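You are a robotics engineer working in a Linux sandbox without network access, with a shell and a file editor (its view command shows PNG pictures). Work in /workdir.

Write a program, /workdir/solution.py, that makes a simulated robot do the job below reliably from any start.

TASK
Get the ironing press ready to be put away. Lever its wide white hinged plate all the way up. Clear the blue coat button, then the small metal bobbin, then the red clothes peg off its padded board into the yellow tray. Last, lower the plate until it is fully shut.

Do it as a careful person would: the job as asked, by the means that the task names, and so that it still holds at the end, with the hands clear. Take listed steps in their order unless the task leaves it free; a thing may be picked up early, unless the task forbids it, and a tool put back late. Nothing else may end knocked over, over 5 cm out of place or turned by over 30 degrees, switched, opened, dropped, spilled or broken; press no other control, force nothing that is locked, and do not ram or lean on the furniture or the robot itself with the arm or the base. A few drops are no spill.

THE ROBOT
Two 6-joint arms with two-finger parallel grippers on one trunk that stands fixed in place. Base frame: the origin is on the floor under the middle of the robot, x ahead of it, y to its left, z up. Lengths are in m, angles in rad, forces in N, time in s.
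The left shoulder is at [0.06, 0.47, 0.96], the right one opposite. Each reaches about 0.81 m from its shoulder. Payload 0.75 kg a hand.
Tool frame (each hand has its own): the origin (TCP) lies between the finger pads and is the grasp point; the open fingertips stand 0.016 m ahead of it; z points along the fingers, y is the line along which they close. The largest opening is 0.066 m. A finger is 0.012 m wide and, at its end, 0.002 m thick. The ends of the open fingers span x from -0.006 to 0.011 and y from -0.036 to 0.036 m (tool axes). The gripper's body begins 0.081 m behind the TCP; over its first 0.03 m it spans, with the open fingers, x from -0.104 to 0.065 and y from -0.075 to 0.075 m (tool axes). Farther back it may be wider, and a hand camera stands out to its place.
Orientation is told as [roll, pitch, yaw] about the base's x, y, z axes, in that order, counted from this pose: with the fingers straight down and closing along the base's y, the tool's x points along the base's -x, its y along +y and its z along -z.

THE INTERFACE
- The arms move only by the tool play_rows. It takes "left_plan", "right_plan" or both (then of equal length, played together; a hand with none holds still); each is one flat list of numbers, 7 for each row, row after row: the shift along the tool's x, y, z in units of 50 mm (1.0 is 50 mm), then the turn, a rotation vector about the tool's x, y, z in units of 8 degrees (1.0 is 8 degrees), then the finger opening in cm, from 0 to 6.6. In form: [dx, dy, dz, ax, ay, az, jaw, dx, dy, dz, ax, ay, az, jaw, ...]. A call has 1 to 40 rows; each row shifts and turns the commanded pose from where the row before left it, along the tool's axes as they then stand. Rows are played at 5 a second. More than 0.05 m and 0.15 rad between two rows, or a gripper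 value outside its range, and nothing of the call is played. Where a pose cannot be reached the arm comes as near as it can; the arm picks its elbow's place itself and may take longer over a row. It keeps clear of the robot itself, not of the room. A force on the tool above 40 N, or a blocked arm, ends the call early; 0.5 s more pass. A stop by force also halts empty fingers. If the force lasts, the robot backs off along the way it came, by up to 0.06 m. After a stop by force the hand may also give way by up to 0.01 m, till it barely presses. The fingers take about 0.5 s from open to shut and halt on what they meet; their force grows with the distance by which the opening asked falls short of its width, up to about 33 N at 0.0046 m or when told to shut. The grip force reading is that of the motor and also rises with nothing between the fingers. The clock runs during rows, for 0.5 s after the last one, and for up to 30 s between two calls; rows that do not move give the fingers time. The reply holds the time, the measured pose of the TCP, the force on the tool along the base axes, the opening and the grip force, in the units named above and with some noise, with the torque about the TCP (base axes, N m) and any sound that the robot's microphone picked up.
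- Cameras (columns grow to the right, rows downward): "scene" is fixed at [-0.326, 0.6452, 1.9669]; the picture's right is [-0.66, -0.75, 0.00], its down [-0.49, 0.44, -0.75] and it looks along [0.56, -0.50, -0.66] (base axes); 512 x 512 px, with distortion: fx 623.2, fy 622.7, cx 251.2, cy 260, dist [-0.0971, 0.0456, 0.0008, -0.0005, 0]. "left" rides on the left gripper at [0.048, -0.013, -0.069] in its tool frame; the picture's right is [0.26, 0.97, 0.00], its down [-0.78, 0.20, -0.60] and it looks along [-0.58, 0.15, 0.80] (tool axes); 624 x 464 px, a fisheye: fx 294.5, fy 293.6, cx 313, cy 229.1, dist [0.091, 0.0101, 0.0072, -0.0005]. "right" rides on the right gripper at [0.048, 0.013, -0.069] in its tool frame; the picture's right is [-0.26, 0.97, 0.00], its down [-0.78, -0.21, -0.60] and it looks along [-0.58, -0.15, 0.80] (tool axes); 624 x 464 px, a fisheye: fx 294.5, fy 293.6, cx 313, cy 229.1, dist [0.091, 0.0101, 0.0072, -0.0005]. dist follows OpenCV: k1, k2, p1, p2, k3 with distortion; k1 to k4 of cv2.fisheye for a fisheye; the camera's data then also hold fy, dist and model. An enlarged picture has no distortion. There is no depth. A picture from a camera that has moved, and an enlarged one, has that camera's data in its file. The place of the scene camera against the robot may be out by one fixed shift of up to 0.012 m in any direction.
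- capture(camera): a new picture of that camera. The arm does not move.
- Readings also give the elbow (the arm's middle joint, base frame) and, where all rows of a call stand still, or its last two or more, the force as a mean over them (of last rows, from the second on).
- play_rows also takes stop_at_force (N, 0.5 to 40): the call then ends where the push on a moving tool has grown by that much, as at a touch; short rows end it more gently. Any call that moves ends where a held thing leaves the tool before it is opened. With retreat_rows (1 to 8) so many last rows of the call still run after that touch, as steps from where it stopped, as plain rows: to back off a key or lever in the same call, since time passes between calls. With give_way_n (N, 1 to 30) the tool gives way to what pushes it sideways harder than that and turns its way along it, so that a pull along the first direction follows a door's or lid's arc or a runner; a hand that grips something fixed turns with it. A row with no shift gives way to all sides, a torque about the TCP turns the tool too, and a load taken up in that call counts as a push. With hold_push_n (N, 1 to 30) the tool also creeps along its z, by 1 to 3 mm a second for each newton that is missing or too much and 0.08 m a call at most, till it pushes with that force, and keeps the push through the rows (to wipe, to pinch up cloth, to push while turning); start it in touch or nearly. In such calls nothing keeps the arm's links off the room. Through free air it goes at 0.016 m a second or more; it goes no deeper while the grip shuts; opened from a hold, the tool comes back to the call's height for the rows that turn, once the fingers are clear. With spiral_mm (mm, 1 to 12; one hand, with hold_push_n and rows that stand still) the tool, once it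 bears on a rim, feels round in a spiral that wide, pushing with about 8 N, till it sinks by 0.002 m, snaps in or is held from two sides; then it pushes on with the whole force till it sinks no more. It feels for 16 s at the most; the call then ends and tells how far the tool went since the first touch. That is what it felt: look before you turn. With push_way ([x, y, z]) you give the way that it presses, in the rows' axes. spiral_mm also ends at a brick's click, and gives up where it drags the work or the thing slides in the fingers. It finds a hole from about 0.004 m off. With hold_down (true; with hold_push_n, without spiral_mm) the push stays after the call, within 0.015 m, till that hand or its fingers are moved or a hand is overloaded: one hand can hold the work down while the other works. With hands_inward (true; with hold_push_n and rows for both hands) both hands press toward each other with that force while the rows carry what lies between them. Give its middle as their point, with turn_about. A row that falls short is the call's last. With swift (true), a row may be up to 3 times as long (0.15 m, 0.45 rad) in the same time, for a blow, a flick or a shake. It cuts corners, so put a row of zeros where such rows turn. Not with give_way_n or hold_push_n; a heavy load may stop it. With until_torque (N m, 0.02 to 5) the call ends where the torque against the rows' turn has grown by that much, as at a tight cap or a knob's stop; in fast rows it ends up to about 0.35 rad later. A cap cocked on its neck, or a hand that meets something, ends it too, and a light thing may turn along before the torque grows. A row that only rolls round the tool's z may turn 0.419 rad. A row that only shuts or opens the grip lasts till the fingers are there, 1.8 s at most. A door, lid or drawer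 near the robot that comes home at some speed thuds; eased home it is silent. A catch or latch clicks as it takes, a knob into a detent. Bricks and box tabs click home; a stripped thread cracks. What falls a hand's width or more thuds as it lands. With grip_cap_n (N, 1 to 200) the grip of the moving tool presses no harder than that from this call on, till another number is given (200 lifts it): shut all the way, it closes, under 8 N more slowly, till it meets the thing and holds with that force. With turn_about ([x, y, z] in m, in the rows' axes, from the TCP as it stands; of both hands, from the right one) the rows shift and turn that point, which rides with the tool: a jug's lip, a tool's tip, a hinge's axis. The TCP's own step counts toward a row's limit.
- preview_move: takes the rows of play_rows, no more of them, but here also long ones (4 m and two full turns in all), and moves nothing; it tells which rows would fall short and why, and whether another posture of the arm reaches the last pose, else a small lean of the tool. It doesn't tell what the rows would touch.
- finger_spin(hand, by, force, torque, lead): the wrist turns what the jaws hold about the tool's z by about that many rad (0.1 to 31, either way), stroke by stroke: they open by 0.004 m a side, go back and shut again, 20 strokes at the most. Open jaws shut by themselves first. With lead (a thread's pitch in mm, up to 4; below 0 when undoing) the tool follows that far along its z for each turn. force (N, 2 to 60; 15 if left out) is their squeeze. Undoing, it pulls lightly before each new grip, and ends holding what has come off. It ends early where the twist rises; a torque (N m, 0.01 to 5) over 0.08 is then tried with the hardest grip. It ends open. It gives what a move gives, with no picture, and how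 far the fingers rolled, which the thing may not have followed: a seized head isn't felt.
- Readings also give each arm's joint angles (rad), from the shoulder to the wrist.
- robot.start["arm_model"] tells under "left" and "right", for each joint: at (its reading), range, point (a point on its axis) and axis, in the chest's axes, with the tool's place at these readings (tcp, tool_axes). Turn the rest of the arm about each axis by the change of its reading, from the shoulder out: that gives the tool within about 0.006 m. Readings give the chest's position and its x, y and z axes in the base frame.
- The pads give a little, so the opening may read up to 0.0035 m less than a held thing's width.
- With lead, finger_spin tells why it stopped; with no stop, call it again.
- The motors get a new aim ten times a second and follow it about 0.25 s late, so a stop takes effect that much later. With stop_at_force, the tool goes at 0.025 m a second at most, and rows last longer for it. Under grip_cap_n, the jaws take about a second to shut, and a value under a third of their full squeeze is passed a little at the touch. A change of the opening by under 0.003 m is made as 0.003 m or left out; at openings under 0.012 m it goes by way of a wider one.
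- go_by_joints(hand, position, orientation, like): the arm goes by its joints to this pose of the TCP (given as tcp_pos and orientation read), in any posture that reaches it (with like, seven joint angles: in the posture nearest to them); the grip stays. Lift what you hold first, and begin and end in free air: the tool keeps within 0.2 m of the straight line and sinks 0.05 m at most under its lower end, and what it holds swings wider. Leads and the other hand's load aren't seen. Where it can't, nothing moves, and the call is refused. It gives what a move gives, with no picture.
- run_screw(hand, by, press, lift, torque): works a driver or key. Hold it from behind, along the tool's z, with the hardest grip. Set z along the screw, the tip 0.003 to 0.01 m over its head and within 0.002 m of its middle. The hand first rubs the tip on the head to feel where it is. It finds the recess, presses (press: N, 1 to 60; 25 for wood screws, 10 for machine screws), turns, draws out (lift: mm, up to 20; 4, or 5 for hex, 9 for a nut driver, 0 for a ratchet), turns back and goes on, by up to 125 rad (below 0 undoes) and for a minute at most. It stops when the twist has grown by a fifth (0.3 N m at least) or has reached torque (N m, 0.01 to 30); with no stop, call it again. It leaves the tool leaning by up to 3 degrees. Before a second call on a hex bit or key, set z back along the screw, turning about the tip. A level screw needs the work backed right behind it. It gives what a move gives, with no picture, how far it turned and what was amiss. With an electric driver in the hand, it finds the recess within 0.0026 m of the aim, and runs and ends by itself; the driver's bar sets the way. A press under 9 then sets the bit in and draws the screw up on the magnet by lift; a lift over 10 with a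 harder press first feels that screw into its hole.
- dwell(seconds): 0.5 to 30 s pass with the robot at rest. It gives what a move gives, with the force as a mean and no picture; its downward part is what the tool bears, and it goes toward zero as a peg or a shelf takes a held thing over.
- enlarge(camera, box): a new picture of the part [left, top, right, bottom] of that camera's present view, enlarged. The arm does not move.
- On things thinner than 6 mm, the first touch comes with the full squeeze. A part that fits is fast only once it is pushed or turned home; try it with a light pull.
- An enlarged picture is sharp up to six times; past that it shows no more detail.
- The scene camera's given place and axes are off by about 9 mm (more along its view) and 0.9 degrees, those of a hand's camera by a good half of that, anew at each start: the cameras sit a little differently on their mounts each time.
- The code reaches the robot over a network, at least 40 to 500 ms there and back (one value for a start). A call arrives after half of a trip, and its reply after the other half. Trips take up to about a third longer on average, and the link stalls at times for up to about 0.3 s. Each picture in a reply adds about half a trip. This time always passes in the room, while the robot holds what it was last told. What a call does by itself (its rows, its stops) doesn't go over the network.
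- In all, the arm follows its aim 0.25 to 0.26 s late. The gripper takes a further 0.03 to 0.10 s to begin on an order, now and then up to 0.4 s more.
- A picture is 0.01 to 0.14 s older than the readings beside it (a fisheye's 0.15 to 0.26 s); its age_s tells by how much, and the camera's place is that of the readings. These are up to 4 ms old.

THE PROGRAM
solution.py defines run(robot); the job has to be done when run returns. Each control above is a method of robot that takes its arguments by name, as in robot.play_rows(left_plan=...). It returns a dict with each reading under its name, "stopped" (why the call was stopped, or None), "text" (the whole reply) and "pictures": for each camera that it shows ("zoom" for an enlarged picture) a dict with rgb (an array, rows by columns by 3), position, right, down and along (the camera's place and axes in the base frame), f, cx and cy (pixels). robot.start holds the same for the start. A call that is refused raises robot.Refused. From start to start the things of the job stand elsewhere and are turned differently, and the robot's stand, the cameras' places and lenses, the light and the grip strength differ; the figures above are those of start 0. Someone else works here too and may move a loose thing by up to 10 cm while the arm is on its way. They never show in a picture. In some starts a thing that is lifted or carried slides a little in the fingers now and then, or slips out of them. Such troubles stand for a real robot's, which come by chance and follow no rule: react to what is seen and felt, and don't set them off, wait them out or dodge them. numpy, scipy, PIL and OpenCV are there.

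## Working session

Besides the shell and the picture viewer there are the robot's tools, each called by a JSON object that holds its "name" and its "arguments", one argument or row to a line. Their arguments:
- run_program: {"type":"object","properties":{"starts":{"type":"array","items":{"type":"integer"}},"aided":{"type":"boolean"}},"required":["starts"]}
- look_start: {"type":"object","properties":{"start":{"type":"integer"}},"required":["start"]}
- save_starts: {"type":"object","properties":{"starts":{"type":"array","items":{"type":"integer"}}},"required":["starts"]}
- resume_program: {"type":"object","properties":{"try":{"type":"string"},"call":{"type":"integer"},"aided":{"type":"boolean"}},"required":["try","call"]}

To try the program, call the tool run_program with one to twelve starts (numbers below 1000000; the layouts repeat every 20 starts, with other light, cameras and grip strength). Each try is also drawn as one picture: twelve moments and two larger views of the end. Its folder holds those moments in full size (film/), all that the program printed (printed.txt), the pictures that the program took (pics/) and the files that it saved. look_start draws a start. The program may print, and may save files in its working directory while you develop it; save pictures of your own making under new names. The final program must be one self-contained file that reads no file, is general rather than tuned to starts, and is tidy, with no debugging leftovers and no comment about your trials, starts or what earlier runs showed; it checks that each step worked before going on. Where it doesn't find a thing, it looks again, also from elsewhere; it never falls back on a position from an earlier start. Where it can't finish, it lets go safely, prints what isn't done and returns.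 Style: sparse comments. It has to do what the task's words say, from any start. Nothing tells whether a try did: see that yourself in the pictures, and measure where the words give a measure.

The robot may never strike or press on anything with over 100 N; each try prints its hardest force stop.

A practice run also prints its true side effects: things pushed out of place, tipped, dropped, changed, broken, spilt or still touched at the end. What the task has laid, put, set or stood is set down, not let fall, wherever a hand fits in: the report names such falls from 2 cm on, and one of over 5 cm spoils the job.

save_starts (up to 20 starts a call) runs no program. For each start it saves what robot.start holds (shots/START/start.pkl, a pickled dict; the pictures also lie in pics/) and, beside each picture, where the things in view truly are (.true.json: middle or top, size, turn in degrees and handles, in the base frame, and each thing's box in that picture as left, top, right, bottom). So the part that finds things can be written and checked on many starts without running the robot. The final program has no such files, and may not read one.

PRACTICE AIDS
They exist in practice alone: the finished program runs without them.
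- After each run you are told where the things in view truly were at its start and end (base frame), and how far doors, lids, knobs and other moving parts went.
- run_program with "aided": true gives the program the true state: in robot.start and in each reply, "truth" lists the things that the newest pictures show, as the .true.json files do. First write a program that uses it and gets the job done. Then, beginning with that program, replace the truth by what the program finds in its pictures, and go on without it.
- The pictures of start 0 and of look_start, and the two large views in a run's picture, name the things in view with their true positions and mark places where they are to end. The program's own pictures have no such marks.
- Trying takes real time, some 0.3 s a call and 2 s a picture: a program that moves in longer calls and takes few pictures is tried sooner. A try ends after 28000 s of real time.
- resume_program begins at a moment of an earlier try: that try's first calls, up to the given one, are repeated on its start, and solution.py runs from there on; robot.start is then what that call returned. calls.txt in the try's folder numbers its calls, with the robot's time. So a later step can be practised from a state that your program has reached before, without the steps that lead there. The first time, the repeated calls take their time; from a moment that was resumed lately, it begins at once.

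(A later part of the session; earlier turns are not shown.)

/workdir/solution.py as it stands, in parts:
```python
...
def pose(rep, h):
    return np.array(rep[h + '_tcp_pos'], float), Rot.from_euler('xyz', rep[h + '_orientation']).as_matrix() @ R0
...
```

```bash
cd /workdir
mkdir -p src; cat > src/a_geom.py <<'EOF'
"""Open the ironing press, clear its board into the tray, and shut it again."""
import cv2
import numpy as np
from scipy.optimize import least_squares
from scipy.spatial.transform import Rotation

DEG = np.pi / 180
X, Y, Z = np.eye(3)
TOOL_DOWN = np.diag([-1.0, 1.0, -1.0])

# Fingertips in the tool frame.
TIP_Z, TIP_NEAR, TIP_FAR = 0.016, 0.0075, -0.0025
TIP = np.array([(TIP_NEAR + TIP_FAR) / 2, 0.0, TIP_Z])
OPEN = 0.066

# The press in its own frame: origin in the middle of the board's top, x towards the hinge.
BOARD_X, BOARD_Y, BOARD_THICK, BOARD_ROUND = 0.135, 0.30, 0.025, 0.01
HINGE = np.array([0.185, 0.0, 0.065])
TABLE_Z = -0.085
PLATE_TRAVEL = 60 * DEG

# The plate as it lies when shut, from the hinge.
BAR = np.array([-0.3646, 0.0, -0.032])
BAR_RADIUS, BAR_HALF = 0.009, 0.10


class Trouble(Exception):
    pass


def unit(v):
    v = np.asarray(v, float)
    return v / (np.linalg.norm(v, axis=-1, keepdims=True) + 1e-12)


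def rot(vector):
    return Rotation.from_rotvec(vector).as_matrix()


def rotvec(matrix):
    return Rotation.from_matrix(matrix).as_rotvec()


def line(a, b, count):
    return np.linspace(np.asarray(a, float), np.asarray(b, float), count)


def leaning(heading, lean, spin=0.0):
    """Tool axes with the fingers down, leaning towards heading, and spun about the vertical."""
    return rot(Z * heading) @ rot(-Y * lean) @ rot(Z * spin) @ TOOL_DOWN


def read_pose(reply, hand):
    turn = Rotation.from_euler("xyz", reply[hand + "_orientation"]).as_matrix()
    return np.array(reply[hand + "_tcp_pos"], float), turn @ TOOL_DOWN


def true_pose(pose, error):
    """A read pose corrected by a shift (base axes) and a turn (tool axes)."""
    return pose[0] + error[:3], pose[1] @ rot(error[3:])


class Press:
    def __init__(self, origin, yaw, angle=None):
        self.origin, self.yaw, self.angle = np.array(origin, float), yaw, angle
        self.axes = rot(Z * yaw)

    def to_base(self, points):
        return np.asarray(points) @ self.axes.T + self.origin

    def to_local(self, points):
        return (np.asarray(points) - self.origin) @ self.axes

    def from_plate(self, points, angle):
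        return self.to_base(np.asarray(points) @ rot(Y * angle).T + HINGE)

    def to_plate(self, points, angle):
        return (self.to_local(points) - HINGE) @ rot(Y * angle)

    def angle_at(self, bar_point):
        arm = self.to_local(bar_point) - HINGE
        return np.arctan2(arm[2], -arm[0]) - np.arctan2(BAR[2], -BAR[0])


EOF
cat > src/b_view.py <<'EOF'
class View:
    """A hand camera's picture together with the tool pose it was taken from."""

    def __init__(self, picture, pose, opening, mount, error):
        self.picture, self.pose, self.opening = picture, pose, opening
        self.mount, self.error = mount.copy(), error.copy()
        self.rgb = picture["rgb"].astype(np.float32)
        self.focal = np.array([picture["f"], picture.get("fy", picture["f"])])
        self.centre = np.array([picture["cx"], picture["cy"]])
        self.dist = picture["dist"] if picture.get("model") == "fisheye" else None
        u, _, vt = np.linalg.svd(np.array([picture[k] for k in ("right", "down", "along")]).T)
        self.seat = pose[1].T @ (np.array(picture["position"]) - pose[0]), pose[1].T @ u @ vt

    def camera_in_tool(self, mount=None):
        mount = self.mount if mount is None else mount
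        return self.seat[0] + mount[:3], rot(mount[3:]) @ self.seat[1]

    def tool(self):
        return true_pose(self.pose, self.error)

    def camera(self, error=None):
        p, axes = true_pose(self.pose, self.error if error is None else error)
        place, turn = self.camera_in_tool()
        return p + axes @ place, axes @ turn

    def project(self, points, camera=None):
        place, axes = camera or self.camera()
        q = (np.asarray(points) - place) @ axes
        if self.dist is None:
            return q[..., :2] / np.maximum(q[..., 2:], 1e-6) * self.focal + self.centre
        radius = np.linalg.norm(q[..., :2], axis=-1, keepdims=True) + 1e-12
        angle = np.minimum(np.arctan2(radius, q[..., 2:]), 1.5)
        return q[..., :2] / radius * self.bend(angle) * self.focal + self.centre

    def bend(self, angle):
        return angle * np.polyval([*self.dist[::-1], 1.0], angle ** 2)

    def rays(self, pixels):
        q = (np.asarray(pixels, float) - self.centre) / self.focal
        if self.dist is None:
            return unit(np.concatenate([q, np.ones_like(q[..., :1])], -1)) @ self.camera()[1].T
        angles = np.linspace(0, 1.5, 600)
        angle = np.interp(np.linalg.norm(q, axis=-1, keepdims=True), self.bend(angles), angles)
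        return np.concatenate([unit(q) * np.sin(angle), np.cos(angle)], -1) @ self.camera()[1].T

    def on_level(self, pixels, height):
        place, rays = self.camera()[0], self.rays(pixels)
        return place + rays * (height - place[2]) / np.minimum(rays[..., 2:], -1e-3)

    def free(self):
        """Mask of the pixels that show neither the fingers nor the lens's dark corners."""
        height, width = self.rgb.shape[:2]
        mask = np.ones((height, width), np.float32)
        if self.dist is not None:
            v, u = np.mgrid[:height, :width]
            mask[np.hypot(u - self.centre[0], v - self.centre[1]) > 1.2 * self.focal[0]] = 0
        for side in (-1, 1):
            hull = FINGER_HULL * [1, side, 1] + [0, side * self.opening / 2, 0]
            wires = np.concatenate([line(a, hull, 8).reshape(-1, 3) for a in hull[:, None] + 0 * hull])
            pixels = np.clip(self.project(wires, self.camera_in_tool()), -3000, 3000)
            cv2.fillConvexPoly(mask, cv2.convexHull(pixels.astype(np.int32)), 0)
        return cv2.erode(mask, np.ones((5, 5), np.uint8), borderValue=0)


FINGER_HULL = np.array([
    [TIP_NEAR, 0, TIP_Z], [TIP_FAR, 0, TIP_Z], [TIP_NEAR, 0.0015, TIP_Z],
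    [-0.027, 0.006, -0.048], [0.0135, 0.029, -0.032], [0.022, 0.004, -0.048],
    [0.0, 0.05, -0.048], [-0.015, 0.02, -0.068], [0.02, 0.03, -0.068]])


def sample(image, pixels):
    pixels = np.asarray(pixels, np.float32)
    flat = pixels.reshape(-1, pixels.shape[-2], 2)
    values = cv2.remap(image, flat[..., 0], flat[..., 1], cv2.INTER_LINEAR)
    return values.reshape(pixels.shape[:-1] + image.shape[2:])


def blueness(rgb):
    return np.log((rgb[..., 2] + 8) / (rgb[..., 0] + 8))


def grey(rgb):
    return rgb.mean(-1)


def find_edges(view, points, normals, reach, accept, camera=None, free=None, side=3.0):
    """Search across an expected outline; return the edge pixels, their normals and which count."""
    pixels = view.project(points, camera)
    across = unit(view.project(points + 1e-4 * normals, camera) - pixels)
    along = across[:, ::-1] * [1, -1]
    steps = np.arange(-reach - side, reach + side + 0.1, 0.5)
    track = pixels[:, None] + steps[:, None] * across[:, None]
    colours = np.mean([sample(view.rgb, track + k * along[:, None]) for k in (-2, -1, 0, 1, 2)], 0)
    colours = cv2.GaussianBlur(colours, (7, 1), 1.0)
    n = int(2 * side)
    inside, outside = colours[:, :-2 * n], colours[:, 2 * n:]
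    slope = (colours[:, n + 1:1 - n] - colours[:, n - 1:-1 - n]) * unit(outside - inside)
    score = np.maximum(slope.sum(-1), 0) * accept(inside, outside)
    visible = sample(np.ones(view.rgb.shape[:2], np.float32) if free is None else free, track) > 0.99
    score *= visible[:, :-2 * n] & visible[:, 2 * n:]
    rows = np.arange(len(points))
    best = np.clip((score * (1 - 0.3 * (steps[n:-n] / reach) ** 2)).argmax(1), 1, score.shape[1] - 2)
    before, peak, after = (score[rows, best + k] for k in (-1, 0, 1))
    good = (peak > 3) & (before > 0) & (after > 0) & (peak >= np.maximum(before, after))
    shift = 0.25 * (before - after) / np.minimum(before - 2 * peak + after, -1e-6)
    offset = steps[n:-n][best] + np.clip(shift, -0.25, 0.25)
    return pixels + offset[:, None] * across, across, good


def misfit(view, points, edges, camera):
    pixels, across, good = edges
    return ((view.project(points, camera) - pixels) * across).sum(1)[good]


def solve(residuals, guess, prior, spread, scale):
    """Least squares on softened pixel residuals with a Gaussian prior."""
    def total(x):
        r = residuals(x) / scale
        return np.r_[np.sign(r) * np.sqrt(np.log1p(r * r)) * 0.6, (x - prior) / spread]
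    return least_squares(total, guess, x_scale=spread, max_nfev=25).x


def finger_outline(opening):
    points, normals = [], []
    for side in (-1, 1):
        flip, shift = np.array([1, side, 1]), Y * side * opening / 2
        near, far = np.array([TIP_NEAR, 0, TIP_Z]), np.array([TIP_FAR, 0, TIP_Z])
        inner, outer = np.array([-0.382, 0.098, -1]), np.array([0.124, 0.584, -1])
        for a, b in ((near - 0.002 * X, far + 0.002 * X),
                     (far + 0.002 * inner, far + 0.02 * inner),
                     (near + 0.0015 * Y + 0.002 * outer, near + 0.0015 * Y + 0.018 * outer)):
            points.append(line(a, b, 10) * flip + shift)
            normals.append(np.tile(unit((b - a) * flip), (10, 1)))
    return np.concatenate(points), np.concatenate(normals)


def fit_mount(views):
    """Where the camera truly sits on its gripper, from the outlines of the fingertips."""
    def against_light(inside, outside):
        return (grey(inside) < 110) & (grey(outside) > 1.25 * grey(inside) + 15)

    mount, outlines = np.zeros(6), []
    for view in views:
        points, directions = finger_outline(view.opening)
        normals = unit(np.cross(directions, points - view.seat[0]))
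        cores = np.array([0.002, 0.004, 0.0]) + Y * view.opening / 2
        cores = cores * np.stack([np.ones(len(points)), np.sign(points[:, 1]), np.ones(len(points))], 1)
        outlines.append((points, normals * np.sign(((points - cores) * normals).sum(1))[:, None]))
    spread = np.r_[[0.004] * 3, [0.3 * DEG] * 3]
    for reach, scale in ((24, 6), (12, 2), (5, 0.8), (3, 0.5)):
        edges = [find_edges(v, *o, reach * v.focal[0] / 300, against_light, v.camera_in_tool(mount))
                 for v, o in zip(views, outlines)]

        def residuals(m):
            return np.concatenate([misfit(v, o[0], e, v.camera_in_tool(m))
                                   for v, o, e in zip(views, outlines, edges)])
        mount = solve(residuals, mount, 0, spread, scale)
    return mount, np.sum(abs(residuals(mount)) < 1)


EOF
cat > dev/build.sh <<'EOF'
#!/bin/bash
# usage: build.sh [dev]  -> solution.py
cd /workdir
cat src/*.py > dev/sol.py
if [ "$1" = "dev" ]; then cat dev/sol.py dev/wrap.py > solution.py; else cp dev/sol.py solution.py; fi
EOF
chmod +x dev/build.sh; cat > dev/data.py <<'EOF'
import sys, glob, pickle, time; sys.path.insert(0,'/workdir/dev')
import os; os.system('cat /workdir/src/*.py > /workdir/dev/sol.py')
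from sol import *
np.set_printoptions(precision=1, suppress=True, linewidth=200)
def load(run):
    run=glob.glob('/workdir/runs/'+run)[0]; out={}; last=None
    for f in sorted(glob.glob(run+'/rec*.pkl')):
        n,kw,r=pickle.load(open(f,'rb')); i=int(f[-7:-4])
        if 'left_tcp_pos' in r: last=r
        def mk(h,pic):
            v=View(pic,read_pose(last,h),last[h+'_width'],np.zeros(6),np.zeros(6)); v.hand=h; v.truth={t['name']:t for t in r.get('truth',[])}; v.rep=last; return v
        if n=='start':
            out['start']=r
            for h in ('left','right'):
                if h in r['pictures']: out[h]=mk(h,r['pictures'][h])
        elif n in('capture','enlarge') and kw['camera']!='scene': out[i]=mk(kw['camera'],list(r['pictures'].values())[0])
    return out
def show(ims,cols=3,w=None):
    ims=[np.clip(i,0,255).astype(np.uint8) for i in ims]
    if w: ims=[cv2.resize(i,(w,w*i.shape[0]//i.shape[1]),interpolation=cv2.INTER_AREA) for i in ims]
    H=max(i.shape[0] for i in ims); W=max(i.shape[1] for i in ims)
    ims=[np.pad(i,((0,H-i.shape[0]),(0,W-i.shape[1]),(0,0))) for i in ims]
    while len(ims)%cols: ims.append(np.zeros_like(ims[0]))
    cv2.imwrite('/workdir/pics/v.png',np.vstack([np.hstack(ims[i:i+cols]) for i in range(0,len(ims),cols)])[:,:,::-1])
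def dots(im,uv,col=(255,0,255),r=1):
    for u in np.asarray(uv).reshape(-1,2):
        if abs(u).max()<5000: cv2.circle(im,(int(round(u[0]*4)),int(round(u[1]*4))),r*4,col,-1,cv2.LINE_AA,2)
S7=[1,2,3,5,7,8,10,11,14,16,18,19]
EOF
cat > dev/t8.py <<'EOF'
from data import *
ims=[]
for s in S7:
    d=load('007_start%d'%s); t=time.time()
    a,n=fit_mount([d['left'],d[3]]); t=time.time()-t; b,m=fit_mount([d[7]]); c,k=fit_mount([d['right'],d[4]]); e,l=fit_mount([d['left']])
    print(s,'L',a[:3]*1000,a[3:]/DEG,n,'start only',e[:3]*1000,l,'zoom',b[:3]*1000,m,'R',c[:3]*1000,k,'%.2fs'%t)
    if s in (1,11,16):
        for v,mm in ((d[3],a),(d[4],c)):
            v.mount=mm; im=v.rgb*(0.6+0.4*v.free()[...,None])+(1-v.free()[...,None])*[0,60,0]; im=np.ascontiguousarray(im)
            dots(im,v.project(finger_outline(v.opening)[0],v.camera_in_tool())); ims.append(im)
show(ims,3,500)
EOF
cd dev; python3 t8.py
```

```text
1 L [ 4.7  0.7 -1.4] [-0.2  0.1  0.1] 67 start only [ 4.2  0.6 -1.1] 57 zoom [ 4.4  0.8 -1.6] 59 R [-3.1 -2.6  2.3] 67 0.04s
2 L [-6.1  2.9  5.7] [-0.   0.1  0.1] 90 start only [-6.3  2.7  5.6] 56 zoom [-6.8  2.7  5.1] 48 R [-3.5  0.4 -2.2] 95 0.03s
3 L [ 4.8  3.2 -6.6] [-0.1  0.1  0.1] 64 start only [ 4.1  2.9 -5.8] 58 zoom [ 4.4  2.9 -6.9] 58 R [ 2.9  0.1 -8.5] 87 0.04s
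5 L [-0.1  4.7  3.9] [-0.1  0.1  0.1] 78 start only [-0.4  4.6  4. ] 59 zoom [-0.2  4.7  4.1] 54 R [ 1.1  2.  -2.1] 84 0.05s
7 L [-4.1  1.5  2.1] [ 0.   0.2 -0.1] 83 start only [-4.1  1.3  2.2] 56 zoom [-4.3  1.3  1.8] 48 R [-6.1  2.1  1.8] 65 0.04s
8 L [ 3.2 -1.6 -0.2] [ 0.1  0.2 -0. ] 65 start only [ 3.1 -1.6 -0.3] 59 zoom [ 3.3 -1.1 -1.2] 56 R [-1.9  5.6 -4.8] 88 0.04s
10 L [ 4.5  2.3 -7.3] [ 0.2  0.1 -0.4] 79 start only [ 4.4  2.4 -7.3] 60 zoom [ 5.1  1.8 -7.4] 59 R [-4.   0.5  9.3] 69 0.03s
11 L [-1.3 -0.2  4.9] [-0.1  0.1  0.2] 67 start only [-1.6 -0.3  4.9] 59 zoom [-1.2 -0.7  4.6] 54 R [1.2 0.3 1.9] 84 0.04s
14 L [-2.4  1.8  4. ] [ 0.1  0.2 -0.1] 76 start only [-2.6  1.7  4.5] 55 zoom [-3.8  2.2  4.1] 51 R [ 0.8 -2.7 -4.8] 76 0.04s
16 L [-4.   2.   6.7] [ 0.  -0.  -0.1] 81 start only [-4.4  2.   6.8] 57 zoom [-4.   2.8  7.1] 55 R [-0.8  1.8  2.9] 71 0.05s
18 L [0.3 3.5 0.9] [-0.3  0.3  0.3] 86 start only [0.4 3.6 1.1] 53 zoom [0.1 3.2 0.7] 50 R [-2.8 -2.9 -1.2] 96 0.03s
19 L [-4.5  0.3  0.7] [-0.2  0.1  0.5] 73 start only [-4.6 -0.1  0.6] 60 zoom [-5.3  0.3  0.3] 53 R [-4.2 -2.   0.9] 66 0.04s
```

View /workdir/pics/v.png

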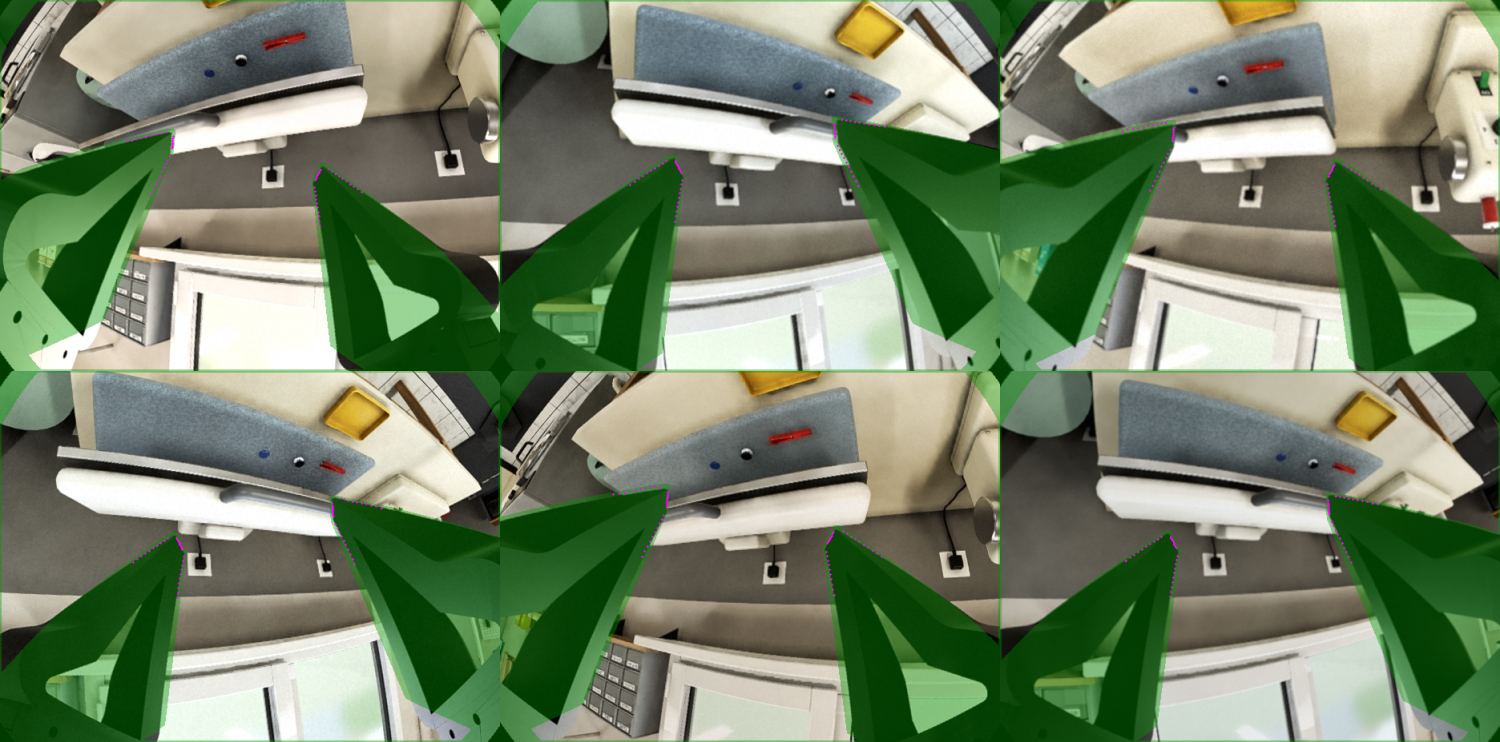

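```bash
cd /workdir && ls && cat src/a_geom.py src/b_view.py && cat dev/build.sh
```

```text
dev
pics
runs
shots
solution.py
src
start0
"""Open the ironing press, clear its board into the tray, and shut it again."""
import cv2
import numpy as np
from scipy.optimize import least_squares
from scipy.spatial.transform import Rotation

DEG = np.pi / 180
X, Y, Z = np.eye(3)
TOOL_DOWN = np.diag([-1.0, 1.0, -1.0])

# Fingertips in the tool frame.
TIP_Z, TIP_NEAR, TIP_FAR = 0.016, 0.0075, -0.0025
TIP = np.array([(TIP_NEAR + TIP_FAR) / 2, 0.0, TIP_Z])
OPEN = 0.066

# The press in its own frame: origin in the middle of the board's top, x towards the hinge.
BOARD_X, BOARD_Y, BOARD_THICK, BOARD_ROUND = 0.135, 0.30, 0.025, 0.01
HINGE = np.array([0.185, 0.0, 0.065])
TABLE_Z = -0.085
PLATE_TRAVEL = 60 * DEG

# The plate as it lies when shut, from the hinge.
BAR = np.array([-0.3646, 0.0, -0.032])
BAR_RADIUS, BAR_HALF = 0.009, 0.10


class Trouble(Exception):
    pass


def unit(v):
    v = np.asarray(v, float)
    return v / (np.linalg.norm(v, axis=-1, keepdims=True) + 1e-12)


def rot(vector):
    return Rotation.from_rotvec(vector).as_matrix()


def rotvec(matrix):
    return Rotation.from_matrix(matrix).as_rotvec()


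def line(a, b, count):
    return np.linspace(np.asarray(a, float), np.asarray(b, float), count)


def leaning(heading, lean, spin=0.0):
    """Tool axes with the fingers down, leaning towards heading, and spun about the vertical."""
    return rot(Z * heading) @ rot(-Y * lean) @ rot(Z * spin) @ TOOL_DOWN


def read_pose(reply, hand):
    turn = Rotation.from_euler("xyz", reply[hand + "_orientation"]).as_matrix()
    return np.array(reply[hand + "_tcp_pos"], float), turn @ TOOL_DOWN


def true_pose(pose, error):
    """A read pose corrected by a shift (base axes) and a turn (tool axes)."""
    return pose[0] + error[:3], pose[1] @ rot(error[3:])


class Press:
    def __init__(self, origin, yaw, angle=None):
        self.origin, self.yaw, self.angle = np.array(origin, float), yaw, angle
        self.axes = rot(Z * yaw)

    def to_base(self, points):
        return np.asarray(points) @ self.axes.T + self.origin

    def to_local(self, points):
        return (np.asarray(points) - self.origin) @ self.axes

    def from_plate(self, points, angle):
        return self.to_base(np.asarray(points) @ rot(Y * angle).T + HINGE)

    def to_plate(self, points, angle):
        return (self.to_local(points) - HINGE) @ rot(Y * angle)

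    def angle_at(self, bar_point):
        arm = self.to_local(bar_point) - HINGE
        return np.arctan2(arm[2], -arm[0]) - np.arctan2(BAR[2], -BAR[0])


class View:
    """A hand camera's picture together with the tool pose it was taken from."""

    def __init__(self, picture, pose, opening, mount, error):
        self.picture, self.pose, self.opening = picture, pose, opening
        self.mount, self.error = mount.copy(), error.copy()
        self.rgb = picture["rgb"].astype(np.float32)
        self.focal = np.array([picture["f"], picture.get("fy", picture["f"])])
        self.centre = np.array([picture["cx"], picture["cy"]])
        self.dist = picture["dist"] if picture.get("model") == "fisheye" else None
        u, _, vt = np.linalg.svd(np.array([picture[k] for k in ("right", "down", "along")]).T)
        self.seat = pose[1].T @ (np.array(picture["position"]) - pose[0]), pose[1].T @ u @ vt

    def camera_in_tool(self, mount=None):
        mount = self.mount if mount is None else mount
        return self.seat[0] + mount[:3], rot(mount[3:]) @ self.seat[1]

    def tool(self):
        return true_pose(self.pose, self.error)

    def camera(self, error=None):
        p, axes = true_pose(self.pose, self.error if error is None else error)
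        place, turn = self.camera_in_tool()
        return p + axes @ place, axes @ turn

    def project(self, points, camera=None):
        place, axes = camera or self.camera()
        q = (np.asarray(points) - place) @ axes
        if self.dist is None:
            return q[..., :2] / np.maximum(q[..., 2:], 1e-6) * self.focal + self.centre
        radius = np.linalg.norm(q[..., :2], axis=-1, keepdims=True) + 1e-12
        angle = np.minimum(np.arctan2(radius, q[..., 2:]), 1.5)
        return q[..., :2] / radius * self.bend(angle) * self.focal + self.centre

    def bend(self, angle):
        return angle * np.polyval([*self.dist[::-1], 1.0], angle ** 2)

    def rays(self, pixels):
        q = (np.asarray(pixels, float) - self.centre) / self.focal
        if self.dist is None:
            return unit(np.concatenate([q, np.ones_like(q[..., :1])], -1)) @ self.camera()[1].T
        angles = np.linspace(0, 1.5, 600)
        angle = np.interp(np.linalg.norm(q, axis=-1, keepdims=True), self.bend(angles), angles)
        return np.concatenate([unit(q) * np.sin(angle), np.cos(angle)], -1) @ self.camera()[1].T

    def on_level(self, pixels, height):
        place, rays = self.camera()[0], self.rays(pixels)
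        return place + rays * (height - place[2]) / np.minimum(rays[..., 2:], -1e-3)

    def free(self):
        """Mask of the pixels that show neither the fingers nor the lens's dark corners."""
        height, width = self.rgb.shape[:2]
        mask = np.ones((height, width), np.float32)
        if self.dist is not None:
            v, u = np.mgrid[:height, :width]
            mask[np.hypot(u - self.centre[0], v - self.centre[1]) > 1.2 * self.focal[0]] = 0
        for side in (-1, 1):
            hull = FINGER_HULL * [1, side, 1] + [0, side * self.opening / 2, 0]
            wires = np.concatenate([line(a, hull, 8).reshape(-1, 3) for a in hull[:, None] + 0 * hull])
            pixels = np.clip(self.project(wires, self.camera_in_tool()), -3000, 3000)
            cv2.fillConvexPoly(mask, cv2.convexHull(pixels.astype(np.int32)), 0)
        return cv2.erode(mask, np.ones((5, 5), np.uint8), borderValue=0)


FINGER_HULL = np.array([
    [TIP_NEAR, 0, TIP_Z], [TIP_FAR, 0, TIP_Z], [TIP_NEAR, 0.0015, TIP_Z],
    [-0.027, 0.006, -0.048], [0.0135, 0.029, -0.032], [0.022, 0.004, -0.048],
    [0.0, 0.05, -0.048], [-0.015, 0.02, -0.068], [0.02, 0.03, -0.068]])


def sample(image, pixels):
    pixels = np.asarray(pixels, np.float32)
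    flat = pixels.reshape(-1, pixels.shape[-2], 2)
    values = cv2.remap(image, flat[..., 0], flat[..., 1], cv2.INTER_LINEAR)
    return values.reshape(pixels.shape[:-1] + image.shape[2:])


def blueness(rgb):
    return np.log((rgb[..., 2] + 8) / (rgb[..., 0] + 8))


def grey(rgb):
    return rgb.mean(-1)


def find_edges(view, points, normals, reach, accept, camera=None, free=None, side=3.0):
    """Search across an expected outline; return the edge pixels, their normals and which count."""
    pixels = view.project(points, camera)
    across = unit(view.project(points + 1e-4 * normals, camera) - pixels)
    along = across[:, ::-1] * [1, -1]
    steps = np.arange(-reach - side, reach + side + 0.1, 0.5)
    track = pixels[:, None] + steps[:, None] * across[:, None]
    colours = np.mean([sample(view.rgb, track + k * along[:, None]) for k in (-2, -1, 0, 1, 2)], 0)
    colours = cv2.GaussianBlur(colours, (7, 1), 1.0)
    n = int(2 * side)
    inside, outside = colours[:, :-2 * n], colours[:, 2 * n:]
    slope = (colours[:, n + 1:1 - n] - colours[:, n - 1:-1 - n]) * unit(outside - inside)
    score = np.maximum(slope.sum(-1), 0) * accept(inside, outside)
    visible = sample(np.ones(view.rgb.shape[:2], np.float32) if free is None else free, track) > 0.99
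    score *= visible[:, :-2 * n] & visible[:, 2 * n:]
    rows = np.arange(len(points))
    best = np.clip((score * (1 - 0.3 * (steps[n:-n] / reach) ** 2)).argmax(1), 1, score.shape[1] - 2)
    before, peak, after = (score[rows, best + k] for k in (-1, 0, 1))
    good = (peak > 3) & (before > 0) & (after > 0) & (peak >= np.maximum(before, after))
    shift = 0.25 * (before - after) / np.minimum(before - 2 * peak + after, -1e-6)
    offset = steps[n:-n][best] + np.clip(shift, -0.25, 0.25)
    return pixels + offset[:, None] * across, across, good


def misfit(view, points, edges, camera):
    pixels, across, good = edges
    return ((view.project(points, camera) - pixels) * across).sum(1)[good]


def solve(residuals, guess, prior, spread, scale):
    """Least squares on softened pixel residuals with a Gaussian prior."""
    def total(x):
        r = residuals(x) / scale
        return np.r_[np.sign(r) * np.sqrt(np.log1p(r * r)) * 0.6, (x - prior) / spread]
    return least_squares(total, guess, x_scale=spread, max_nfev=25).x


def finger_outline(opening):
    points, normals = [], []
    for side in (-1, 1):
        flip, shift = np.array([1, side, 1]), Y * side * opening / 2
        near, far = np.array([TIP_NEAR, 0, TIP_Z]), np.array([TIP_FAR, 0, TIP_Z])
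        inner, outer = np.array([-0.382, 0.098, -1]), np.array([0.124, 0.584, -1])
        for a, b in ((near - 0.002 * X, far + 0.002 * X),
                     (far + 0.002 * inner, far + 0.02 * inner),
                     (near + 0.0015 * Y + 0.002 * outer, near + 0.0015 * Y + 0.018 * outer)):
            points.append(line(a, b, 10) * flip + shift)
            normals.append(np.tile(unit((b - a) * flip), (10, 1)))
    return np.concatenate(points), np.concatenate(normals)


def fit_mount(views):
    """Where the camera truly sits on its gripper, from the outlines of the fingertips."""
    def against_light(inside, outside):
        return (grey(inside) < 110) & (grey(outside) > 1.25 * grey(inside) + 15)

    mount, outlines = np.zeros(6), []
    for view in views:
        points, directions = finger_outline(view.opening)
        normals = unit(np.cross(directions, points - view.seat[0]))
        cores = np.array([0.002, 0.004, 0.0]) + Y * view.opening / 2
        cores = cores * np.stack([np.ones(len(points)), np.sign(points[:, 1]), np.ones(len(points))], 1)
        outlines.append((points, normals * np.sign(((points - cores) * normals).sum(1))[:, None]))
    spread = np.r_[[0.004] * 3, [0.3 * DEG] * 3]
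    for reach, scale in ((24, 6), (12, 2), (5, 0.8), (3, 0.5)):
        edges = [find_edges(v, *o, reach * v.focal[0] / 300, against_light, v.camera_in_tool(mount))
                 for v, o in zip(views, outlines)]

        def residuals(m):
            return np.concatenate([misfit(v, o[0], e, v.camera_in_tool(m))
                                   for v, o, e in zip(views, outlines, edges)])
        mount = solve(residuals, mount, 0, spread, scale)
    return mount, np.sum(abs(residuals(mount)) < 1)


#!/bin/bash
# usage: build.sh [dev]  -> solution.py
cd /workdir
cat src/*.py > dev/sol.py
if [ "$1" = "dev" ]; then cat dev/sol.py dev/wrap.py > solution.py; else cp dev/sol.py solution.py; fi
```

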